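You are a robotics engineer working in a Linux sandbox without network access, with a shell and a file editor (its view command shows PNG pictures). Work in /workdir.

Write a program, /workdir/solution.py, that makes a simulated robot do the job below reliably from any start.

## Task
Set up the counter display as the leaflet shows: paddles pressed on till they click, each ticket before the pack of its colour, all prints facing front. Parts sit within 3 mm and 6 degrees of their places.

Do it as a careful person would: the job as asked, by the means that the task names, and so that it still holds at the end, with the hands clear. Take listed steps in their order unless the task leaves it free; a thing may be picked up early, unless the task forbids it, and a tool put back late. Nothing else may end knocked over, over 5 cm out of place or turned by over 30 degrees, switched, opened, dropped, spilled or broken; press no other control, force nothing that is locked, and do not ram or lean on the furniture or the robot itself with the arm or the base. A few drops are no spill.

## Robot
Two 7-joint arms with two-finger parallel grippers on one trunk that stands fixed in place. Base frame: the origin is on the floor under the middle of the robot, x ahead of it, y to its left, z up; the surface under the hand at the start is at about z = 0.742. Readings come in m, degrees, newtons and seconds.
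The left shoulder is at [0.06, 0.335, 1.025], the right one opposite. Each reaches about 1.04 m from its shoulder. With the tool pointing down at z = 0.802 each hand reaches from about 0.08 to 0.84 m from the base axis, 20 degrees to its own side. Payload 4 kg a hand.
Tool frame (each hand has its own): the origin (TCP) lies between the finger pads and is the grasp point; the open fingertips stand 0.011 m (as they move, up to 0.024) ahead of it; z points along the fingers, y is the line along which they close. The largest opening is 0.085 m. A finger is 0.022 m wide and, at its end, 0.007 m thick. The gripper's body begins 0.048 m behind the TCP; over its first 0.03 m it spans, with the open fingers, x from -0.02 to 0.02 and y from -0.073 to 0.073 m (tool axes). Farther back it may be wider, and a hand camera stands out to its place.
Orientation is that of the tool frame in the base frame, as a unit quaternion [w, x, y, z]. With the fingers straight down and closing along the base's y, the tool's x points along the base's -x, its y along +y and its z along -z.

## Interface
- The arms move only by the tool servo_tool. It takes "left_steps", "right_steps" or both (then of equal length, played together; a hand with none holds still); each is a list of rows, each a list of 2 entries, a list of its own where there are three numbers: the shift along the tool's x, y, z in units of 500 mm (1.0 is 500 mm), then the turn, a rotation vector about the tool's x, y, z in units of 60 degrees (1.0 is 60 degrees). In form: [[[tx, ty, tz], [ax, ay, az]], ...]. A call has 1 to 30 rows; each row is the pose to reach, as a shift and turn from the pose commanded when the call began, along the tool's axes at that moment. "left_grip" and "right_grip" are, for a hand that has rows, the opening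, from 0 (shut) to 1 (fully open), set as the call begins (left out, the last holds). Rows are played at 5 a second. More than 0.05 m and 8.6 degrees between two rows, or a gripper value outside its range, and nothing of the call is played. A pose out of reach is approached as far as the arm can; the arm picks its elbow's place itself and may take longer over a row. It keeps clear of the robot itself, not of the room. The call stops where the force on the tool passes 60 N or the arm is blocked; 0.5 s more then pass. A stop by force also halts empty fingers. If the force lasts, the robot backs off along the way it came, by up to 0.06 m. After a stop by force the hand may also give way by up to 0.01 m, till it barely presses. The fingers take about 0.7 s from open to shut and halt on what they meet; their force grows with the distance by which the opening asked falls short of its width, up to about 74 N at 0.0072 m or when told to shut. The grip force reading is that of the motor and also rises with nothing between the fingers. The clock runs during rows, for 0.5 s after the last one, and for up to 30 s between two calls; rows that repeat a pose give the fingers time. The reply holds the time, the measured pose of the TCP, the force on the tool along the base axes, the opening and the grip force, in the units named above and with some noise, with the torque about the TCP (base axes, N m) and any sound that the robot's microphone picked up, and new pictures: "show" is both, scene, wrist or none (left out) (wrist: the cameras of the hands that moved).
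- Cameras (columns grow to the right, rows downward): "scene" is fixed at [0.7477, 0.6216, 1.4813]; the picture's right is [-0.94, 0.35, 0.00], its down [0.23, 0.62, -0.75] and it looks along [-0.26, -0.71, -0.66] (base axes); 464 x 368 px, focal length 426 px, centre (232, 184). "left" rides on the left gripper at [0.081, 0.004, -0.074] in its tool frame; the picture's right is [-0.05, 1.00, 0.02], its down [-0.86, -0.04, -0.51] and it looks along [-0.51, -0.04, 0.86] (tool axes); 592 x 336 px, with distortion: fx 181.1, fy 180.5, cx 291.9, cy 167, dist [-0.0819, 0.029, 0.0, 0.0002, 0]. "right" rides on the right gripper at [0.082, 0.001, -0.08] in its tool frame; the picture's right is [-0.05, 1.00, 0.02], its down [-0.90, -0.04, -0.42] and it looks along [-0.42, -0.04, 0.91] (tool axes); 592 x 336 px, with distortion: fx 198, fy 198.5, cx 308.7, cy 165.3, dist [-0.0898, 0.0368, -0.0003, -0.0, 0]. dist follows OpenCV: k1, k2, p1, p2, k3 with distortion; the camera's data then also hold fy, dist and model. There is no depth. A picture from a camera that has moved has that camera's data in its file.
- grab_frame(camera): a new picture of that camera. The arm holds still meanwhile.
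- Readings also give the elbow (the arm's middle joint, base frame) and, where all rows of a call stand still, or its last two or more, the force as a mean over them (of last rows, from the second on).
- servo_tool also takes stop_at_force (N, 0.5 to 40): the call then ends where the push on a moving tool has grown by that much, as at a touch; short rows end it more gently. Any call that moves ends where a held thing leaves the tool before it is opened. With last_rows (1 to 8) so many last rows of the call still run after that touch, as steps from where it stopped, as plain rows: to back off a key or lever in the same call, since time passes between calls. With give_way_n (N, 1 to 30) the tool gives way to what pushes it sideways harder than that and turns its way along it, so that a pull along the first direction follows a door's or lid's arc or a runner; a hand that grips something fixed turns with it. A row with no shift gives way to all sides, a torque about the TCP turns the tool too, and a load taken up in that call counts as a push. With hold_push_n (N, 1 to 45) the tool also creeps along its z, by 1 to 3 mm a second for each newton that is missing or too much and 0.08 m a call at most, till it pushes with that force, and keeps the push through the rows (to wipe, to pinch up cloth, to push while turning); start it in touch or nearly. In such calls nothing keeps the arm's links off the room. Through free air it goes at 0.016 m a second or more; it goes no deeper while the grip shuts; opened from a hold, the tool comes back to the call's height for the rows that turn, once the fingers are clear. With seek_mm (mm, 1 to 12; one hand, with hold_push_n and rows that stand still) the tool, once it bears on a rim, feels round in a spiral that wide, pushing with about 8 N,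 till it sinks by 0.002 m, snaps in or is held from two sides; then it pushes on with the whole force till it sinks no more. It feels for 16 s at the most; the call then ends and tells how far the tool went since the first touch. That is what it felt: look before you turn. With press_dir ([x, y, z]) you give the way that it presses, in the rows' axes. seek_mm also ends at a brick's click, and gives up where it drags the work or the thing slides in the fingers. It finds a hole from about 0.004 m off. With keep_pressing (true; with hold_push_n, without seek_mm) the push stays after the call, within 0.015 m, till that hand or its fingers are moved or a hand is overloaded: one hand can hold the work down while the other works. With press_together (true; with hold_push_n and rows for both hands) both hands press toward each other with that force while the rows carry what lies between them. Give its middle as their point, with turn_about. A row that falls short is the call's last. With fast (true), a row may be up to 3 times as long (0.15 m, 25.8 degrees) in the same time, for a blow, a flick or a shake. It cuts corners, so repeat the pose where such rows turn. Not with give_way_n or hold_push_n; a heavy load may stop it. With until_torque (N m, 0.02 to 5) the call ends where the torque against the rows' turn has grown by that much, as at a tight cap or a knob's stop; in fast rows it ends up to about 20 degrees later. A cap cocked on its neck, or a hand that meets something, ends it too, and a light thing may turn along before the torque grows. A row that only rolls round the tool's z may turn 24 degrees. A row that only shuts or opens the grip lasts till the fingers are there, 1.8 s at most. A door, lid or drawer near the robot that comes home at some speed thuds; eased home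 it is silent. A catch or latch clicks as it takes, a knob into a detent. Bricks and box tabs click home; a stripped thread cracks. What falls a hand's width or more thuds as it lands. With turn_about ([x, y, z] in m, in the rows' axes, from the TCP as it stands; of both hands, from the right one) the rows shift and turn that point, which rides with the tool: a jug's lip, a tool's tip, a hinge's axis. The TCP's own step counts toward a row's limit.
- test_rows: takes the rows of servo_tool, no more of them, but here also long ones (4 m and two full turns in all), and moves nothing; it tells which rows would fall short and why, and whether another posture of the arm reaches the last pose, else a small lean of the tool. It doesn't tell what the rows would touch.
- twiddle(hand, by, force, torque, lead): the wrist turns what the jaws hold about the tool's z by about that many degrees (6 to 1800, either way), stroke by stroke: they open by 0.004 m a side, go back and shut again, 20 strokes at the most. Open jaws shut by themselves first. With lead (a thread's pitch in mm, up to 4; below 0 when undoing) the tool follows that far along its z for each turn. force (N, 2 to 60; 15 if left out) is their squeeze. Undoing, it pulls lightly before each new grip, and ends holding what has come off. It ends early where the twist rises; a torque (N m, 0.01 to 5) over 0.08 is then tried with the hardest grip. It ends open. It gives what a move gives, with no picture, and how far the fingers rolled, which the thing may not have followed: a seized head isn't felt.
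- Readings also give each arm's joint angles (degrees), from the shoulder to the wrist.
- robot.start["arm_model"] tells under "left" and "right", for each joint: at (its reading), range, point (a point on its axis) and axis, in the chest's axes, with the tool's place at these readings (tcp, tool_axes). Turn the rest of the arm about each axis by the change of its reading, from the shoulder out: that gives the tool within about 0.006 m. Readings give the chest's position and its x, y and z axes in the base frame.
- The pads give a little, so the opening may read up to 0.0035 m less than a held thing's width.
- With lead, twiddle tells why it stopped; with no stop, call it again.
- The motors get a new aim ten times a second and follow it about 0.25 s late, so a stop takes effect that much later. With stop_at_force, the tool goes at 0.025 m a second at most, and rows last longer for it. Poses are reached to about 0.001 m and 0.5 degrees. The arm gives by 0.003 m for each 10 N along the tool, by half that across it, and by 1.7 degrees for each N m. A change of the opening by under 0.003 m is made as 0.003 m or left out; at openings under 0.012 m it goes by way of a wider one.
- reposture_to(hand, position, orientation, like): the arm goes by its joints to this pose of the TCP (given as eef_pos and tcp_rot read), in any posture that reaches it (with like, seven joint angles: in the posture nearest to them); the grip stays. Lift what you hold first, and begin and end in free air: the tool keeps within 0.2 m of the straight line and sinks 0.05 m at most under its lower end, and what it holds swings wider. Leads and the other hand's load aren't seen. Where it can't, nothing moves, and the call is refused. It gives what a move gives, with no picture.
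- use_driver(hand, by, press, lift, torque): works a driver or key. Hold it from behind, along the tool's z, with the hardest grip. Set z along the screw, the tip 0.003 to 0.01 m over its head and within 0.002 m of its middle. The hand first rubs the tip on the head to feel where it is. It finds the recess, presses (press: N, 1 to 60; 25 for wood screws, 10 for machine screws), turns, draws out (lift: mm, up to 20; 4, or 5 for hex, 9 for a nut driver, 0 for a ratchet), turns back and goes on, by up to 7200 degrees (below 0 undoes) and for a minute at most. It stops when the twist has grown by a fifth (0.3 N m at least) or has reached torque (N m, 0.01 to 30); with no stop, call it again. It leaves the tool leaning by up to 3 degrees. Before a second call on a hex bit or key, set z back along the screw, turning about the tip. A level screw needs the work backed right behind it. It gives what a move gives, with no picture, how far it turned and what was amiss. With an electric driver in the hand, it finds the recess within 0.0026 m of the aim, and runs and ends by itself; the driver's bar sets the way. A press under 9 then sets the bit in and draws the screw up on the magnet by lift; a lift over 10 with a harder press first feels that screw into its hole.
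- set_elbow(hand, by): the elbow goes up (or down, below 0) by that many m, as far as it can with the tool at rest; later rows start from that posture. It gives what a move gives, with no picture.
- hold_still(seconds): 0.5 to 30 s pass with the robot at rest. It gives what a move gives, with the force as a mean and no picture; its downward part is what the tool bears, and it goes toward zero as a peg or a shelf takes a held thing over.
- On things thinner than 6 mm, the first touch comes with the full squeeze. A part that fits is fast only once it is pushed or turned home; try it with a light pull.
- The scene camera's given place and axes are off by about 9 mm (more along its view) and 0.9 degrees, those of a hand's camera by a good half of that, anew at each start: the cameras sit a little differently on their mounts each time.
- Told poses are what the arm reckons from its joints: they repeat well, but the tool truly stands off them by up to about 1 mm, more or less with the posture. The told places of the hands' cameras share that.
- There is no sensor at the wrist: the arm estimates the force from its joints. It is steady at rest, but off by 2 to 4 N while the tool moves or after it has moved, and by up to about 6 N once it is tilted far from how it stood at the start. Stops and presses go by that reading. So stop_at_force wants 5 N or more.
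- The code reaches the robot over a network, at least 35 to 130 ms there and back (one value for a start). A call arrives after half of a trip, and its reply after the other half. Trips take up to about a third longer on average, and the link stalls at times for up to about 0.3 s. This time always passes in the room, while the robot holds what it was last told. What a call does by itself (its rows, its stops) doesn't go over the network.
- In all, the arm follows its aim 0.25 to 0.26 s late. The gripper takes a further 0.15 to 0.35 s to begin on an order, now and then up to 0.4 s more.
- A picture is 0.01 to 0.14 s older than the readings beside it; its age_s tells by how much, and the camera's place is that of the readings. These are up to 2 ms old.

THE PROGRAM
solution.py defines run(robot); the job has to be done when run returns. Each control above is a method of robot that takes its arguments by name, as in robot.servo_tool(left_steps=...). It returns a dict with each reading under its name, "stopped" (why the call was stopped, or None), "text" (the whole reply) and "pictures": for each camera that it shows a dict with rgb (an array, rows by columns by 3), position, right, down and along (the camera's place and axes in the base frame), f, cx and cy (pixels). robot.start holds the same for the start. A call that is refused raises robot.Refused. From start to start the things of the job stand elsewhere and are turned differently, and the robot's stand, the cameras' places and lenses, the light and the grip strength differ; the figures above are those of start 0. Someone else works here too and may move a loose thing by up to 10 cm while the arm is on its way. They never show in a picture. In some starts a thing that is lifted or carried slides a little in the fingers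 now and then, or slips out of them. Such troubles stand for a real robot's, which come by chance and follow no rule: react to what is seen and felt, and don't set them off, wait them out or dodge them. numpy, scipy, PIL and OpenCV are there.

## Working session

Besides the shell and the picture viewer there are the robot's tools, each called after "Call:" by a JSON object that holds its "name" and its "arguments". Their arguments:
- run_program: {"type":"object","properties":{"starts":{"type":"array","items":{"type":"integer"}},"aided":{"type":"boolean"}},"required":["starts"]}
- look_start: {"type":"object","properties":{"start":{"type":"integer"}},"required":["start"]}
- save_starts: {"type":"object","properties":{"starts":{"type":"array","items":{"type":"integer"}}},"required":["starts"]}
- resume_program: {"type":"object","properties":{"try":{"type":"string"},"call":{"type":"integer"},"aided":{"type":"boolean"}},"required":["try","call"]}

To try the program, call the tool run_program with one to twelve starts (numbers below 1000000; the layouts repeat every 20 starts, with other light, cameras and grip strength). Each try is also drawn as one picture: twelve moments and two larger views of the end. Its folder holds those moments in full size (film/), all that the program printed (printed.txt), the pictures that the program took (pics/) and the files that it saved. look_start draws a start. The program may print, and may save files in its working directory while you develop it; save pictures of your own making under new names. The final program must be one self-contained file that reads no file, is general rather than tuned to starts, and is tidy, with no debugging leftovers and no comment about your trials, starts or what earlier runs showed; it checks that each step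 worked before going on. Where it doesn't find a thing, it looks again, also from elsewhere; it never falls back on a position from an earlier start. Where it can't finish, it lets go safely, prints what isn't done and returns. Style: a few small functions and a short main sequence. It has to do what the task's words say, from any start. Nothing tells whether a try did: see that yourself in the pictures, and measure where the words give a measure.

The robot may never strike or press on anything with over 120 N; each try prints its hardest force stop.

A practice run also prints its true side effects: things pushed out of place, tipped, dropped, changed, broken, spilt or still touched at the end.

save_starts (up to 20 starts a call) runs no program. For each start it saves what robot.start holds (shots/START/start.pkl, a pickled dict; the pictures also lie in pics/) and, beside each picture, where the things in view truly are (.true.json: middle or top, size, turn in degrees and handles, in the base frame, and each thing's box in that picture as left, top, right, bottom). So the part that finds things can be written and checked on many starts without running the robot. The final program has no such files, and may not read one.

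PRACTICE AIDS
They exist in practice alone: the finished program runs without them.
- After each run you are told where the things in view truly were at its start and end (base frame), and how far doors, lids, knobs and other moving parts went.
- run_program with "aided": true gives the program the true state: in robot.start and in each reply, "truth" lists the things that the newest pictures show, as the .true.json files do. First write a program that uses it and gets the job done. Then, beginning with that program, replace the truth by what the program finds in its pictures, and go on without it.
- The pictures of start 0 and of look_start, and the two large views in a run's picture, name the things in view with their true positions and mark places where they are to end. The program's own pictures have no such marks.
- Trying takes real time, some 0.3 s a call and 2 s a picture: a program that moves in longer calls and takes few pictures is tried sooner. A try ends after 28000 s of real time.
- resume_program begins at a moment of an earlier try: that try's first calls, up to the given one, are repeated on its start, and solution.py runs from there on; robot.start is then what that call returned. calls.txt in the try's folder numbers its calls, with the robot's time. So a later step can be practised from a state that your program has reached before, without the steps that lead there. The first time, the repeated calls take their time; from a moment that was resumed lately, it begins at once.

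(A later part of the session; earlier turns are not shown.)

```bash
cd /workdir && ls && wc -l src/*.py && cat mk.sh lg.sh
```

```text
cal
dev.py
ed.py
lg.sh
mk.sh
mock.py
old
pics
recal.py
rp.py
runs
sh.py
shots
solution.py
src
src_v1
src_v2
start0
t3.py
t4.py
t5.py
t6.py
t7.py
t8.py
t9.py
tr.py
  151 src/a_geometry.py
   97 src/b_models.py
  140 src/c_vision.py
  103 src/d_search.py
  147 src/e_arm.py
  125 src/f_bench.py
  126 src/g_survey.py
  126 src/h_setup.py
  102 src/i_plan.py
  217 src/j_handle.py
   31 src/xdev.py
 1365 total
#!/bin/sh
cd /workdir; cat src/[a-w]_*.py src/xdev.py $1 > solution.py; python -c "import solution"
#!/bin/sh
# lg.sh RUN from to [grep]
awk -v a=$2 -v b=$3 '$1>=a && $1<=b' /workdir/runs/$1/log.txt | grep -E "${4:-.}" | sed -E 's/ \[(-?[0-9]+ ){6}-?[0-9]+\]//; s/the force on the tool changed by as much as was asked.*//' | cut -c1-${W:-190}
```

```bash
cd /workdir && cat src/a_geometry.py src/b_models.py
```

```text
"""Sets up the counter display: dividers, paddles, fence, packs, tickets and header sign."""
import itertools
from dataclasses import dataclass
from functools import cached_property, lru_cache

import cv2
import numpy as np
from numpy.linalg import inv, norm
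from scipy.optimize import least_squares
from scipy.spatial import ConvexHull
from scipy.spatial.transform import Rotation

MM = 0.001
DEG = np.pi / 180


# ---------------------------------------------------------------- poses (4 x 4 matrices)

def pose(position=(0, 0, 0), rotation=None):
    matrix = np.eye(4)
    matrix[:3, 3] = position
    if rotation is not None:
        matrix[:3, :3] = rotation
    return matrix


def shift(x=0.0, y=0.0, z=0.0):
    return pose((x, y, z))


def turn(axis, degrees):
    return twist(np.eye(6)[3 + "xyz".index(axis)] * degrees * DEG)


def twist(six):
    """The pose given by a shift and a rotation vector."""
    return pose(six[:3], cv2.Rodrigues(np.array(six[3:6], float))[0])


def rotvec(matrix):
    return Rotation.from_matrix(matrix[:3, :3]).as_rotvec()


def apply(matrix, points):
    return np.asarray(points) @ matrix[:3, :3].T + matrix[:3, 3]


def heading(matrix):
    return np.arctan2(matrix[1, 0], matrix[0, 0]) / DEG


def apart(a, b):
    """Distance (m) and angle (degrees) between two poses."""
    return norm(a[:3, 3] - b[:3, 3]), norm(rotvec(inv(a) @ b)) / DEG


def unit(vectors):
    return vectors / (norm(vectors, axis=-1, keepdims=True) + 1e-12)


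DOWN = turn("y", 180)


# ---------------------------------------------------------------- shapes

def box(xs, ys, zs):
    return np.array(list(itertools.product(xs, ys, zs)), float)


def span(middle, size):
    return middle - size / 2, middle + size / 2


def rod(x, y, radius, zs):
    angles = np.arange(16) * np.pi / 8
    return np.array([(x + radius * np.cos(a), y + radius * np.sin(a), z) for a in angles for z in zs])


def walls(outer_x, outer_y, inner_x, inner_y, zs):
    """Four boxes round a rectangular hole."""
    return ([box(outer_x, ys, zs) for ys in zip(outer_y, inner_y)]
            + [box(xs, inner_y, zs) for xs in zip(outer_x, inner_x)])


class Shape:
    """A union of convex solids, with sample points along the edges that can show."""

    def __init__(self, solids, scale, step=2.5 * MM):
        self.scale, self.solids = scale, [np.asarray(solid, float) * scale for solid in solids]
        self.corners = np.vstack(self.solids)
        self.low, self.high = self.corners.min(0), self.corners.max(0)
        self.middle, self.size = (self.low + self.high) / 2, self.high - self.low
        hulls = [ConvexHull(solid) for solid in self.solids]
        self.planes = [np.unique(hull.equations.round(7), axis=0) for hull in hulls]
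        samples = np.array([sample for hull in hulls for sample in self.edge_samples(hull, step)])
        point, _, one, two = samples.transpose(1, 0, 2)
        past_one = self.distance(point + 0.2 * MM * (one - 0.5 * two)) < 0
        past_two = self.distance(point + 0.2 * MM * (two - 0.5 * one)) < 0
        past_both = self.distance(point + 0.2 * MM * (one + two)) < 0
        shows = np.where(past_both, past_one != past_two, past_one == past_two)
        self.points, self.tangents, self.one, self.two = samples[shows].transpose(1, 0, 2)

    @cached_property
    def filling(self):
        """Points scattered through the shape's inside."""
        points = np.random.default_rng(0).uniform(self.low, self.high, (2000, 3))
        return points[self.distance(points) < -MM][:100]

    @staticmethod
    def edge_samples(hull, step):
        for face, neighbours in enumerate(hull.neighbors):
            for corner, other in enumerate(neighbours):
                one, two = hull.equations[[face, other], :3]
                if other > face and one @ two < 0.9999:
                    a, b = hull.points[np.delete(hull.simplices[face], corner)]
                    count = max(1, round(norm(b - a) / step))
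                    for k in range(count):
                        yield a + (b - a) * (k + 0.5) / count, (b - a) / count, one, two

    def distance(self, points):
        """A lower bound of each point's distance from the shape; below zero inside."""
        return np.min([(points @ p[:, :3].T + p[:, 3]).max(-1) for p in self.planes], axis=0)

    def hides(self, eye, points):
        """Which of the points the shape hides from the eye."""
        rays = eye - points
        hidden = np.zeros(len(points), bool)
        near = np.flatnonzero(norm(np.cross(unit(rays), self.middle - points), axis=1) < norm(self.size) / 2)
        for planes in self.planes if len(near) else ():
            start = planes[:, :3] @ points[near].T + planes[:, 3:] + 0.03 * MM
            rate = planes[:, :3] @ rays[near].T + 1e-12
            crossing = -start / rate
            hidden[near] |= (np.where(rate < 0, crossing, 0).max(0, initial=0)
                             < np.where(rate > 0, crossing, 1).min(0, initial=1))
        return hidden


def clearance(ones, others, enough=0.06):
    """The least distance between two lists of (shape, pose), up to enough."""
    least = enough
    for (a, at_a), (b, at_b) in itertools.product(ones, others):
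        if norm(apply(at_a, a.middle) - apply(at_b, b.middle)) - (norm(a.size) + norm(b.size)) / 2 < least:
            relative = inv(at_a) @ at_b
            for shape, points in ((a, apply(relative, b.points)), (b, apply(inv(relative), a.points))):
                near = points[(abs(points - shape.middle) - shape.size / 2).max(1) < least]
                least = min(least, shape.distance(near).min()) if len(near) else least
    return least


def lowest(bodies):
    return min(apply(place, shape.corners)[:, 2].min() for shape, place in bodies)


# ---------------------------------------------------------------- the kit and the hand, in mm
# Each part stands on z = 0 and is gripped along y; its front is -y. The kit's scale is measured.

PACKS = {"orange": (55, 20, 82), "green": (86, 40, 78), "blue": (54, 48, 85)}
SLOT_PITCH, FIRST_SLOT = 32, -112
DIVIDER_Y, FENCE_Y, TICKET_Y, SIGN_Y, PACK_FRONT_Y = 4.7, -65.8, -91.8, 87.1, -47.0
DECK_HEIGHT, BOARD_HEIGHT = 11.5, 8
POSTS = (-80, 80)
TOOTH_COLOUR = (0.93, 1, 1.05)


@dataclass(eq=False)
class Kind:
    name: str
    colour: str
    solids: list
    grips: list         # (closing axis, point between the pads, width, how much it is disliked)
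    guide: float        # height of what guides it into its seat
    prints: tuple = ()  # patches (xs, y, zs, 1 if printed over and -1 if plain)
    squeeze: float = 0.008


def pack(colour):
    width, depth, height = PACKS[colour]
    middle, band, code = span(0, 0.4 * width), span(0.93 * height, 4), span(0.23 * height, 14)
    grips = [("y", (0, 0, height - 14), depth, 0), ("x", (0, 0, height - 14), width, 3)]
    prints = (middle, -depth / 2, band, 1), (middle, depth / 2, band, -1), (middle, depth / 2, code, 1)
    return Kind(f"{colour} pack", colour, [box(span(0, width), span(0, depth), (0, height))], grips, 52, prints, 0.001)


def ticket(colour):
    prints = ((-16, 16), -1.6, (17, 28), 1), ((-16, 16), 1.6, (17, 28), -1)
    return Kind(f"{colour} ticket", colour, [box((-23, 23), (-1.6, 1.6), (0, 44))], [("y", (0, 0, 35), 3.2, 0)], 14, prints)


DIVIDER = Kind("divider", "white",
               [[(x, y, z) for y in (-2, 2) for x, z in
                 ((-64, 0), (64, 0), (64, 56), (30.5, 56), (-57, 40.2), (-61.5, 37), (-64, 32))]],
               [("y", (x, 0, z), 4, abs(x) / 50) for x, z in ((0, 39), (22, 43), (44, 45), (-22, 35))], 16)
PADDLE = Kind("paddle", "yellow",
              [box((-15, 15), (-2, 2), (0, 50))] + walls((-15, 15), (2, 30), span(0, 12.6), span(16, 12.6), (0, 12)),
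              [("y", (x, 0, 36), 4, abs(x) / 5) for x in (0, -4, 4)], 10)
FENCE = Kind("fence", "white", [np.r_[box((-120, 120), (-2, 2), (0, 32.5)), box((-116.5, 116.5), (-2, 2), [36])]],
             [("y", (x, 0, 26), 4, abs(x) / 50) for x in (0, -80, 80)], 16)
SIGN = Kind("sign", "red", [box((-110, 110), (-2, 2), (100, 162))] + [rod(x, 0, 3.7, (0, 100)) for x in POSTS],
            [("y", (x, 0, 142), 4, abs(x) / 50) for x in (0, -40, 40, -80, 80)] + [("x", (x, 0, 72), 8, 6) for x in POSTS],
            28, (((-65, 65), -2, (130, 150), 1), ((-65, 65), 2, (130, 150), -1)))
LEAFLET_FACE = shift(z=3 * MM) @ turn("x", -30)
LEAFLET = Shape([apply(LEAFLET_FACE, box((-210, 210), (0, 1), (0, 300)) * MM)], 1, 6 * MM)
PLAN_PANEL = (105, 198), (38, 62)


def lanes(order):
    """For packs in this order: the dividers' x, and each lane's colour, middle x and stud y."""
    widths = [SLOT_PITCH * np.ceil(PACKS[colour][0] / SLOT_PITCH) for colour in order]
    borders = FIRST_SLOT + np.cumsum([0] + widths)
    return borders, [(colour, border + width / 2, PACKS[colour][1] - 27.75)
                     for colour, border, width in zip(order, borders, widths)]


def base_solids(order=()):
    slots = [span(FIRST_SLOT + SLOT_PITCH * k, 7.2) for k in range(8)]
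    teeth = np.r_[-124.6, np.ravel(slots), 124.6].reshape(-1, 2)
    solids = [box((-134.5, 134.5), (-99.7, 99.7), (-9, 0))]
    solids += [box(xs, ys, (0, 15.4)) for xs in teeth for ys in ((-58.6, -48.8), (58.2, 68))]
    solids += walls(span(0, 251.5), (-72.3, -58.6), span(0, 242.4), span(FENCE_Y, 6.5), (0, 14.6))
    solids += [rod(x, SIGN_Y, 8.85, (0, 28.1)) for x in POSTS]
    for _, x, stud_y in lanes(order)[1]:
        solids += walls(span(x, 55.6), span(TICKET_Y, 11.9), span(x, 49), span(TICKET_Y, 5.8), (0, 13.4))
        solids.append(box(span(x, 11.2), span(stud_y, 11.2), (0, 8.8)))
    return solids


def fingertip(gap):
    """How far the fingertips stand ahead of the TCP at this opening."""
    return np.sqrt(0.0575 ** 2 - (gap / 2 - 0.0057) ** 2) - 0.033


@lru_cache(None)
def hand_shape(gap):
    """Fingers, palm, camera and wrist in the tool's frame."""
    y, z = gap / 2 / MM, fingertip(gap) / MM
    finger = [box((-11, 11), (y, y + 7.5), (z - 38, z)),
              np.r_[box((-8, 8), (y + 6, y + 9), [z - 14]), box((-8, 8), (y + 2, y + 14), (z - 38, z - 20))],
              np.r_[box((-19.5, 19.5), (y + 1, y + 14), [z - 39]), box((-19.5, 19.5), (6, 20), [-78])],
              np.r_[box((-14, 14), (y + 14, y + 31), [z - 45]), box((-14, 14), (45, 70), [-72 - y / 3])]]
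    body = [box((-32, 32), (-40, 40), (-140, -63)), box((-65, 70), (-50, 50), (-310, -125))]
    return Shape(finger + [solid * (1, -1, 1) for solid in finger] + body, MM, 8 * MM)


CAMERA_HOUSING = Shape([box((55, 112), (-30, 30), (-115, -60)), box((40, 112), (-48, 48), (-210, -115))], MM, 8 * MM)


def hand_bodies(tool, gap):
    return [(hand_shape(round(gap, 3)), tool), (CAMERA_HOUSING, tool)]
```

```bash
cd /workdir && cat src/c_vision.py src/d_search.py src/e_arm.py
```

```text
# ---------------------------------------------------------------- pictures and model fitting

HUES = {"red": (0, 17), "orange": (21, 11), "yellow": (48, 14), "green": (138, 28), "blue": (216, 18)}


def colour_map(rgb, grey, colour):
    if colour not in HUES:
        return np.clip(0.6 * np.log((rgb / grey).min(2) + 0.05) + 0.45, 0, 1)
    hue, saturation, value = cv2.split(cv2.cvtColor(rgb / grey, cv2.COLOR_RGB2HSV))
    saturation += 0.15 * np.clip((rgb[..., :2].min(2) - 240) / 10, 0, 1)
    middle, width = HUES[colour]
    pale = 0.2 if colour in ("green", "blue") else 0.45
    return (np.clip(3 - 2 * abs((hue - middle + 180) % 360 - 180) / width, 0, 1)
            * np.clip((saturation - pale) / 0.15, 0, 1) * np.clip(value / 0.15 - 1, 0, 1))


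class View:
    """One picture of a hand camera, with what is needed to project into it."""

    def __init__(self, arm, picture, other_hand=()):
        self.arm, self.lens, self.other_hand, self.maps = arm, picture, other_hand, {}
        self.rgb = cv2.GaussianBlur(np.asarray(picture["rgb"], np.float32), (0, 0), 0.5)
        axes = np.column_stack([picture[key] for key in ("right", "down", "along")])
        self.told = pose(picture["position"], Rotation.from_matrix(axes).as_matrix())
        self.tool, self.hand = arm.tool, hand_shape(round(arm.gap, 3))

    @property
    def camera(self):
        return self.told @ self.arm.mount_error

    def pixels(self, points):
        """Pixels of points given in the camera's frame."""
        depth = np.maximum(points[..., 2], 0.01)
        x, y = points[..., 0] / depth, points[..., 1] / depth
        k1, k2, p1, p2, k3 = self.lens.get("dist", np.zeros(5))
        r2 = np.minimum(x * x + y * y, 2.2)
        gain = 1 + r2 * (k1 + r2 * (k2 + r2 * k3))
        u = x * gain + 2 * p1 * x * y + p2 * (r2 + 2 * x * x)
        v = y * gain + 2 * p2 * x * y + p1 * (r2 + 2 * y * y)
        lens = self.lens
        return np.stack([lens["f"] * u + lens["cx"], lens.get("fy", lens["f"]) * v + lens["cy"]], -1)

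    def frames(self, points, margin=4):
        """Which of the points (camera frame) fall within the picture."""
        pixels = self.pixels(points)
        inside = (pixels > margin) & (pixels < np.array(self.rgb.shape[1::-1]) - 1 - margin)
        return inside.all(-1) & (norm(points[..., :2], axis=-1) < 1.45 * points[..., 2])

    def sees(self, points, blockers=()):
        """Which of the points (camera frame) neither the hands nor the blockers (shape, pose) hide."""
        seen = self.frames(points)
        for shape, place in [(self.hand, self.tool), *self.other_hand, *blockers]:
            into = inv(place) @ self.camera
            seen[seen] = ~shape.hides(into[:3, 3], apply(into, points[seen]))
        return seen

    def values(self, image, points, blockers=()):
        """The image's values at points in the room; NaN where they do not show."""
        local = apply(inv(self.camera), points)
        values = sample(image, self.pixels(local)[None])[0]
        values[~self.sees(local, blockers)] = np.nan
        return values

    def shades(self, points, colour, blockers=()):
        return self.values(self.colour_map(colour), points, blockers)

    def colour_map(self, colour):
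        """How much each pixel looks like the colour, from 0 to 1."""
        key = colour, *self.arm.grey
        if key not in self.maps:
            self.maps[key] = colour_map(self.rgb, self.arm.grey, colour)
        return self.maps[key]

    def edges(self, shape, relative, blockers):
        """Indices of the shape's edge samples that show, at this pose in the camera's frame."""
        eye = inv(relative)[:3, 3]
        rays = eye - shape.points
        one, two = (rays * shape.one).sum(1) > 0, (rays * shape.two).sum(1) > 0
        sharp = (shape.one * shape.two).sum(1) < 0.8
        index = np.flatnonzero((one != two) | (one & sharp))
        index = index[self.sees(apply(relative, shape.points[index]), blockers)]
        return index[~shape.hides(eye, shape.points[index])]

    def match(self, shape, relative, index, reach):
        """Seek a picture edge within reach pixels across each sample: pixel, normal, offset, strength, length."""
        points = apply(relative, shape.points[index])
        pixels = self.pixels(points)
        along = self.pixels(points + shape.tangents[index] @ relative[:3, :3].T) - pixels
        length, along = norm(along, axis=1), unit(along)
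        normal = along[:, ::-1] * (1, -1)
        steps = np.arange(-reach - 1, reach + 1.1, 0.5)
        line = pixels[:, None] + steps[:, None] * normal[:, None]
        profile = sum(sample(self.rgb, line + side * along[:, None]) for side in (-1.2, 0, 1.2)) / 3
        slope = norm(profile[:, 2:] - profile[:, :-2], axis=2)
        before, peak, after = slope[:, :-2], slope[:, 1:-1], slope[:, 2:]
        offsets = steps[2:-2] + 0.25 * (after - before) / np.maximum(2 * peak - before - after, 1e-6)
        peak = peak * ((peak >= before) & (peak > after) & (peak > 3.5))
        best = np.arange(len(index)), np.argmax(np.sqrt(peak) * np.exp(-(steps[2:-2] / reach) ** 2), 1)
        return pixels, normal, np.where(peak[best] > 0, offsets[best], reach), peak[best], length


def sample(image, pixels):
    """The image's values at a 2-D array of pixels."""
    if not pixels.size:
        return np.zeros(pixels.shape[:-1] + image.shape[2:])
    return cv2.remap(image, pixels.astype(np.float32), None, cv2.INTER_CUBIC, borderMode=cv2.BORDER_REPLICATE)


def fit(sights, relatives, spread, reaches):
    """Adjust parameters until the model's edges lie on those of the pictures.

    sights lists (view, shape, blockers); relatives(x) gives each shape's pose in its camera's frame;
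    spread is how far each parameter is expected to be from zero.
    Returns the parameters and the share of the visible edges that the pictures bear out.
    """
    spread = np.asarray(spread, float)
    x = np.zeros(len(spread))
    for reach in reaches:
        now = np.array(relatives(x))
        rates = np.array([np.array(relatives(x + step)) - now for step in np.diag(spread) * 1e-3]) * 1e3
        rows = []
        for k, (view, shape, blockers) in enumerate(sights):
            index = view.edges(shape, now[k], blockers)
            pixels, normal, *found = view.match(shape, now[k], index, reach)
            points = apply(now[k], shape.points[index])
            pull = ((view.pixels(points + 1e-5 * np.eye(3)[:, None]) - pixels) * normal).sum(2).T * 1e5
            lever = pull[:, :, None] * np.c_[shape.points[index], np.ones(len(index))][:, None]
            rows.append((lever.reshape(-1, 12) @ rates[:, k, :3].reshape(-1, 12).T, *found))
        jacobian, offset, strength, length = map(np.concatenate, zip(*rows))
        trust = np.minimum(length / 3, 1) * np.minimum(strength / 25, 1)
        step = np.zeros(len(x))
        for width in np.geomspace(reach / 2, max(0.3, reach / 8), 5):
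            weight = trust / (width ** 2 + (offset - jacobian @ step) ** 2)
            step = np.linalg.solve((jacobian.T * weight) @ jacobian + 4 * np.eye(len(x)),
                                   jacobian.T @ (weight * offset) - 4 * x / spread)
        x = x + step * spread
    agrees = (strength > 0) & (abs(offset - jacobian @ step) < 0.7)
    return x, length @ agrees / (length.sum() + 20)


# ---------------------------------------------------------------- searching the counter


class Layers:
    """Level slices through a region, each holding what the views agree on there: colour and edge direction."""

    def __init__(self, views, colour, low, high, cell):
        self.cell, self.slices = cell, {}
        self.grid = np.stack(np.meshgrid(*(np.arange(a, b, cell) for a, b in zip(low[:2], high[:2]))), -1)
        self.images = [(view, np.dstack([view.rgb, view.colour_map(colour)])) for view in views]

    def at(self, height):
        level = round(height / (2 * MM))
        if level not in self.slices:
            self.slices[level] = self.slice(level * 2 * MM)
        return self.slices[level]

    def slice(self, height):
        size = self.grid.shape[1::-1]
        coarse = cv2.resize(self.grid, (size[0] // 4, size[1] // 4))
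        points = np.dstack([coarse, np.full(coarse.shape[:2], height)])
        total, count = np.zeros((*self.grid.shape[:2], 3), np.float32), np.float32(0.7)
        for view, image in self.images:
            local = apply(inv(view.camera), points)
            seen = view.sees(local.reshape(-1, 3)).reshape(coarse.shape[:2]) & (norm(local, axis=2) < 0.6)
            if seen.any():
                flat = sample(image, cv2.resize(view.pixels(local), size))
                dx, dy = (cv2.Sobel(flat[..., :3], -1, *way) / 8 for way in ((1, 0), (0, 1)))
                xx, yy, xy = (np.einsum("ijk,ijk->ij", a, b) for a, b in ((dx, dx), (dy, dy), (dx, dy)))
                weight = cv2.resize(seen.astype(np.float32), size)[..., None] ** 2
                total += weight * np.dstack([flat[..., 3], (xx - yy) / (xx + yy + 100), 2 * xy / (xx + yy + 100)])
                count = count + weight
        return cv2.GaussianBlur(total / count, (0, 0), 0.5).transpose(2, 0, 1).copy()


def top_outline(shape, rest):
    """Points round the upward faces of a shape resting so, and their level outward directions."""
    one, two = shape.one @ rest[:3, :3].T, shape.two @ rest[:3, :3].T
    points = apply(rest, shape.points)
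    open_above = ~shape.hides(9 * rest[2, :3], shape.points + 0.3 * MM * (shape.one + shape.two))
    index = np.flatnonzero(((one[:, 2] > 0.35) != (two[:, 2] > 0.35)) & open_above)
    outward = unit(np.where(one[:, 2:] > 0.35, two, one)[:, :2])
    sides = np.unique(np.where(one[:, 2:] > 0.35, shape.two, shape.one)[index].round(), axis=0, return_inverse=True)[1]
    groups = [index[sides.ravel() == side] for side in np.unique(sides)]
    index = np.concatenate([group[np.linspace(0, len(group) - 0.01, np.clip(len(group), 7, 24)).astype(int)]
                            for group in groups])
    return points[index], outward[index]


def scan(layers, shape, rest, floor, yaws, colour_weight):
    """Slide and turn the resting shape over the region; the likeliest (score, pose) of each turn."""
    outline, outward = top_outline(shape, rest)
    border = int(norm(outline[:, :2], axis=1).max() / layers.cell) + 4
    rows, columns = np.array(layers.grid.shape[:2]) - 2 * border
    found = []
    for yaw in yaws:
        spin = turn("z", yaw)
        score = np.zeros((rows, columns), np.float32)
        for point, (nx, ny) in zip(apply(spin, outline), outward @ spin[:2, :2].T):
            layer = layers.at(floor + point[2])
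            terms = ((0, -1.3, colour_weight), (0, 2, -colour_weight), (1, 0, nx * nx - ny * ny), (2, 0, 2 * nx * ny))
            for channel, out, weight in terms:
                column = border + round(point[0] / layers.cell + nx * out)
                row = border + round(point[1] / layers.cell + ny * out)
                cv2.scaleAdd(layer[channel, row:row + rows, column:column + columns], float(weight), score, score)
        for _ in range(4):
            _, best, _, (column, row) = cv2.minMaxLoc(score)
            cv2.circle(score, (column, row), round(0.012 / layers.cell), -99, -1)
            found.append((best / len(outline), shift(*layers.grid[row + border, column + border], floor) @ spin @ rest))
    return found


def distinct(scored, count, distance=0.012, angle=25):
    """The best-scored poses that differ from each other."""
    kept = []
    for _, place in sorted(scored, key=lambda entry: -entry[0]):
        if not any(norm(place[:3, 3] - other[:3, 3]) < distance and apart(place, other)[1] < angle for other in kept):
            kept.append(place)
            if len(kept) == count:
                break
    return kept


def refine(views, shape, place, spread, reaches, blockers=()):
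    """The pose near the given one that fits the views best, and its support. spread: mm and degrees, own axes."""
    def moved(x):
        return place @ shift(*shape.middle) @ twist(x) @ shift(*-shape.middle)

    into = np.array([inv(view.camera) for view in views])
    x, support = fit([(view, shape, blockers) for view in views], lambda x: into @ moved(x),
                     np.multiply(spread, [MM] * 3 + [DEG] * 3), reaches)
    return moved(x), support


def spot_base(view, shape, middle, radius, yaws):
    """The base's pose as this one view shows it, and its support."""
    layers = Layers([view], "white", middle - radius - 0.19, middle + radius + 0.19, 2.5 * MM)
    scored = [entry for rise in (-0.024, -0.012, 0, 0.012, 0.024)
              for entry in scan(layers, shape, np.eye(4), middle[2] + rise, yaws, 0)]
    fits = [refine([view], shape, place, (5, 5, 10, 1, 1, 3), (5, 4, 3, 2, 2)) for place in distinct(scored, 6, 0.008, 5)]
    return max(fits, key=lambda entry: entry[1])


# ---------------------------------------------------------------- the arms

UPPER_ARM, FOREARM, WRIST_TO_TCP, FULL_OPENING = 0.4208, 0.3144, 0.3095, 0.085


class Trouble(Exception):
    """A step did not work out."""


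class Arm:
    def __init__(self, robot, side):
        self.robot, self.side = robot, side
        self.outward = 1 if side == "left" else -1
        self.part, self.held, self.sounds = None, None, ""
        self.read(robot.start)
        model = robot.start["arm_model"][side]
        self.shoulder = np.add(robot.start["chest position"], model["point"][1])
        self.limits = np.array(model["range"])
        frame, self.signs = np.eye(4), []
        for name, axis, angle in zip("zyzyzyz", model["axis"], model["at"]):
            self.signs.append(np.sign(frame[:3, "xyz".index(name)] @ axis))
            frame = frame @ turn(name, self.signs[-1] * angle)
        self.flange = frame[:3, :3].T @ np.array(model["tool_axes"]).T
        self.mount_error, self.grey = np.eye(4), np.full(3, 110, np.float32)
        self.mount = inv(self.tool) @ View(self, robot.start["pictures"][side]).told

    def read(self, reply):
        rotation = Rotation.from_quat(np.roll(reply[f"{self.side}_tcp_rot"], -1)).as_matrix()
        self.tool = pose(reply[f"{self.side}_eef_pos"], rotation)
        self.gap = float(np.clip(reply[f"{self.side}_finger_gap"], 0, FULL_OPENING))
        self.sounds += str(reply.get("heard") or "")
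        self.joints = np.array(reply[f"{self.side}_joint angles"])
        self.elbow = np.array(reply[f"{self.side}_elbow"])
        return reply

    def bodies(self, tool):
        """The hand and what it holds as (shape, pose), with the tool at this pose."""
        return hand_bodies(tool, self.gap) + ([(self.part.shape, tool @ self.held)] if self.part else [])

    def links(self, elbow, tool):
        """Points along the arm."""
        joints = self.shoulder, elbow, apply(tool, (0, 0, -WRIST_TO_TCP)), apply(tool, (0, 0, -0.12))
        return np.vstack([np.linspace(a, b, 8) for a, b in zip(joints, joints[1:])])

    def posture(self, tool):
        """The least awkward way to reach a tool pose: (awkwardness, joint angles, elbow)."""
        wrist = apply(tool, (0, 0, -WRIST_TO_TCP))
        reach, way = norm(wrist - self.shoulder), unit(wrist - self.shoulder)
        if not 0.26 < reach < UPPER_ARM + FOREARM - 0.006:
            return np.inf, None, None
        along = (UPPER_ARM ** 2 - FOREARM ** 2 + reach ** 2) / (2 * reach)
        up = unit((0, 0, 1) - way * way[2])
        swivel = np.arange(-30, 71, 10)
        bend = np.outer(np.cos(swivel * DEG), up) + np.outer(np.sin(swivel * DEG), self.outward * np.cross(up, way))
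        elbow = self.shoulder + along * way + np.sqrt(UPPER_ARM ** 2 - along ** 2) * bend
        upper, fore = unit(elbow - self.shoulder), unit(wrist - elbow)
        hinge = unit(np.cross(upper, fore))
        upper_frame, fore_frame = (np.stack([np.cross(hinge, link), hinge, link], -1) for link in (upper, fore))
        angles = np.c_[zyz(upper_frame), np.arccos((upper * fore).sum(1)) / DEG,
                       zyz(fore_frame.transpose(0, 2, 1) @ tool[:3, :3] @ self.flange.T)] * self.signs
        room = self.room(angles)
        cost = (np.maximum(0, 1 - room / 35) ** 2).sum(1) * 4 + ((swivel - 5) / 50) ** 2
        cost[room.min(1) < 8] = np.inf
        best = np.argmin(cost)
        return cost[best] + max(0, reach - 0.7) * 30, angles[best], elbow[best]

    def room(self, angles):
        """How far each joint is from its limits, and the shoulder and wrist from being straight."""
        return np.concatenate([np.minimum(angles - self.limits[:, 0], self.limits[:, 1] - angles),
                               abs(angles[..., [1, 5]])], -1)

    def follow(self, poses, **options):
        """Play the poses as the rows of one call; carry on if the load slips but stays in the hand."""
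        steps = [inv(self.tool) @ tool for tool in poses]
        rows = [[(step[:3, 3] / 0.5).tolist(), (rotvec(step) / (60 * DEG)).tolist()] for step in steps]
        reply = self.read(self.robot.servo_tool(**{f"{self.side}_steps": rows}, **options))
        log(' ', self.side[0], len(poses), 't', reply['clock'], self.tool[:3, 3] * 1000, 'e', (self.tool - poses[-1])[:3, 3] * 1000, '%.1f' % apart(self.tool, poses[-1])[1], 'F', np.array(reply[self.side + '_contact_force']), 'gap %.1f' % (self.gap * 1000), reply[self.side + '_grip_force'], self.joints.round().astype(int), extra(reply))  # DEV
        has_slipped = self.part and "left the tool" in (reply["stopped"] or "")
        if has_slipped or self.part and self.gap < MM:
            self.part.last_seen = self.tool[:3, 3]
            self.read(self.robot.hold_still(seconds=1.5))
            log('SLIP', self.part.kind.name, 'gap %.1f' % (self.gap * 1000), self.sounds[-12:])  # DEV
            if self.gap < MM:
                self.lose_part()
            return self.follow(poses[np.argmin([norm(tool - self.tool) for tool in poses]):], **options)
        return reply

    def lose_part(self):
        part, self.part = self.part, None
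        raise Trouble(f"the {part.kind.name} is not in the hand")

    def is_at(self, tool):
        distance, angle = apart(self.tool, tool)
        return distance < 0.004 and angle < 2

    def move(self, target, speed=0.1, **options):
        """Go straight to a target near by, in one call."""
        distance, angle = apart(self.tool, target)
        count = int(min(28, max(distance * 5 / speed, angle / 5))) + 1
        return self.follow(between(self.tool, target, count) + [target], **options)

    def grip(self, opening):
        return self.follow([self.tool], **{f"{self.side}_grip": float(np.clip(opening / FULL_OPENING, 0, 1))})

    def reposture(self, tool):
        quaternion = np.roll(Rotation.from_matrix(tool[:3, :3]).as_quat(), 1)
        log('REPOSTURE', self.side, self.joints, self.posture(tool)[1])  # DEV
        self.read(self.robot.reposture_to(hand=self.side, position=tool[:3, 3].tolist(),
                                          orientation=quaternion.tolist(), like=self.posture(tool)[1].tolist()))

    def look(self, other_hand=()):
        return View(self, self.robot.grab_frame(camera=self.side)["pictures"][self.side], other_hand)

    def gaze(self, point, yaw, distance, pitch=0, drop=-0.15):
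        """A tool pose whose camera looks at the point along this heading, leaning if the reach asks for it."""
        point, rotation = np.asarray(point), turn("z", yaw) @ turn("y", -pitch) @ DOWN
        tool = shift(*point - apply(rotation @ self.mount, (0, drop * distance, distance))) @ rotation
        axis = unit(np.cross(point - self.shoulder, (0, 0, 1)))
        leaning = {lean: twist(np.r_[point, axis * lean * DEG]) @ shift(*-point) @ tool for lean in range(0, 41, 5)}
        return leaning[min(leaning, key=lambda lean: self.posture(leaning[lean])[0] + lean / 15)]

    def raised(self, tool, height):
        """The pose lifted until the hand and its load are above the height, and drawn in to stay within reach."""
        tool = shift(z=max(0, height - lowest(self.bodies(tool)))) @ tool
        wrist = apply(tool, (0, 0, -WRIST_TO_TCP)) - self.shoulder
        excess = norm(wrist[:2]) - np.sqrt(max(0.1, (UPPER_ARM + FOREARM - 0.012) ** 2 - wrist[2] ** 2))
        return shift(*-max(0, excess) * unit(wrist[:2])) @ tool


def zyz(frames):
    """Euler angles (degrees) of a stack of rotations."""
    return np.c_[np.arctan2(frames[:, 1, 2], frames[:, 0, 2]), np.arccos(np.clip(frames[:, 2, 2], -1, 1)),
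                 np.arctan2(frames[:, 2, 1], -frames[:, 2, 0])] / DEG


def between(start, end, count=None, long_way=False):
    """Evenly spaced poses after start up to end, rolling about the tool's axis the short or the long way round."""
    relative = inv(start) @ end
    swing = np.r_[0, 0, 0, unit(np.cross((0, 0, 1), relative[:3, 2])) * np.arccos(np.clip(relative[2, 2], -1, 1))]
    roll = heading(twist(-swing) @ relative)
    roll -= long_way * np.copysign(360, roll)
    way = (end - start)[:3, 3]
    count = count or int(max(norm(way) / 0.042, np.hypot(norm(swing) / DEG, roll) / 8)) + 1
    return [shift(*way * share) @ start @ twist(swing * share) @ turn("z", roll * share)
            for share in np.arange(1, count + 1) / count]
```

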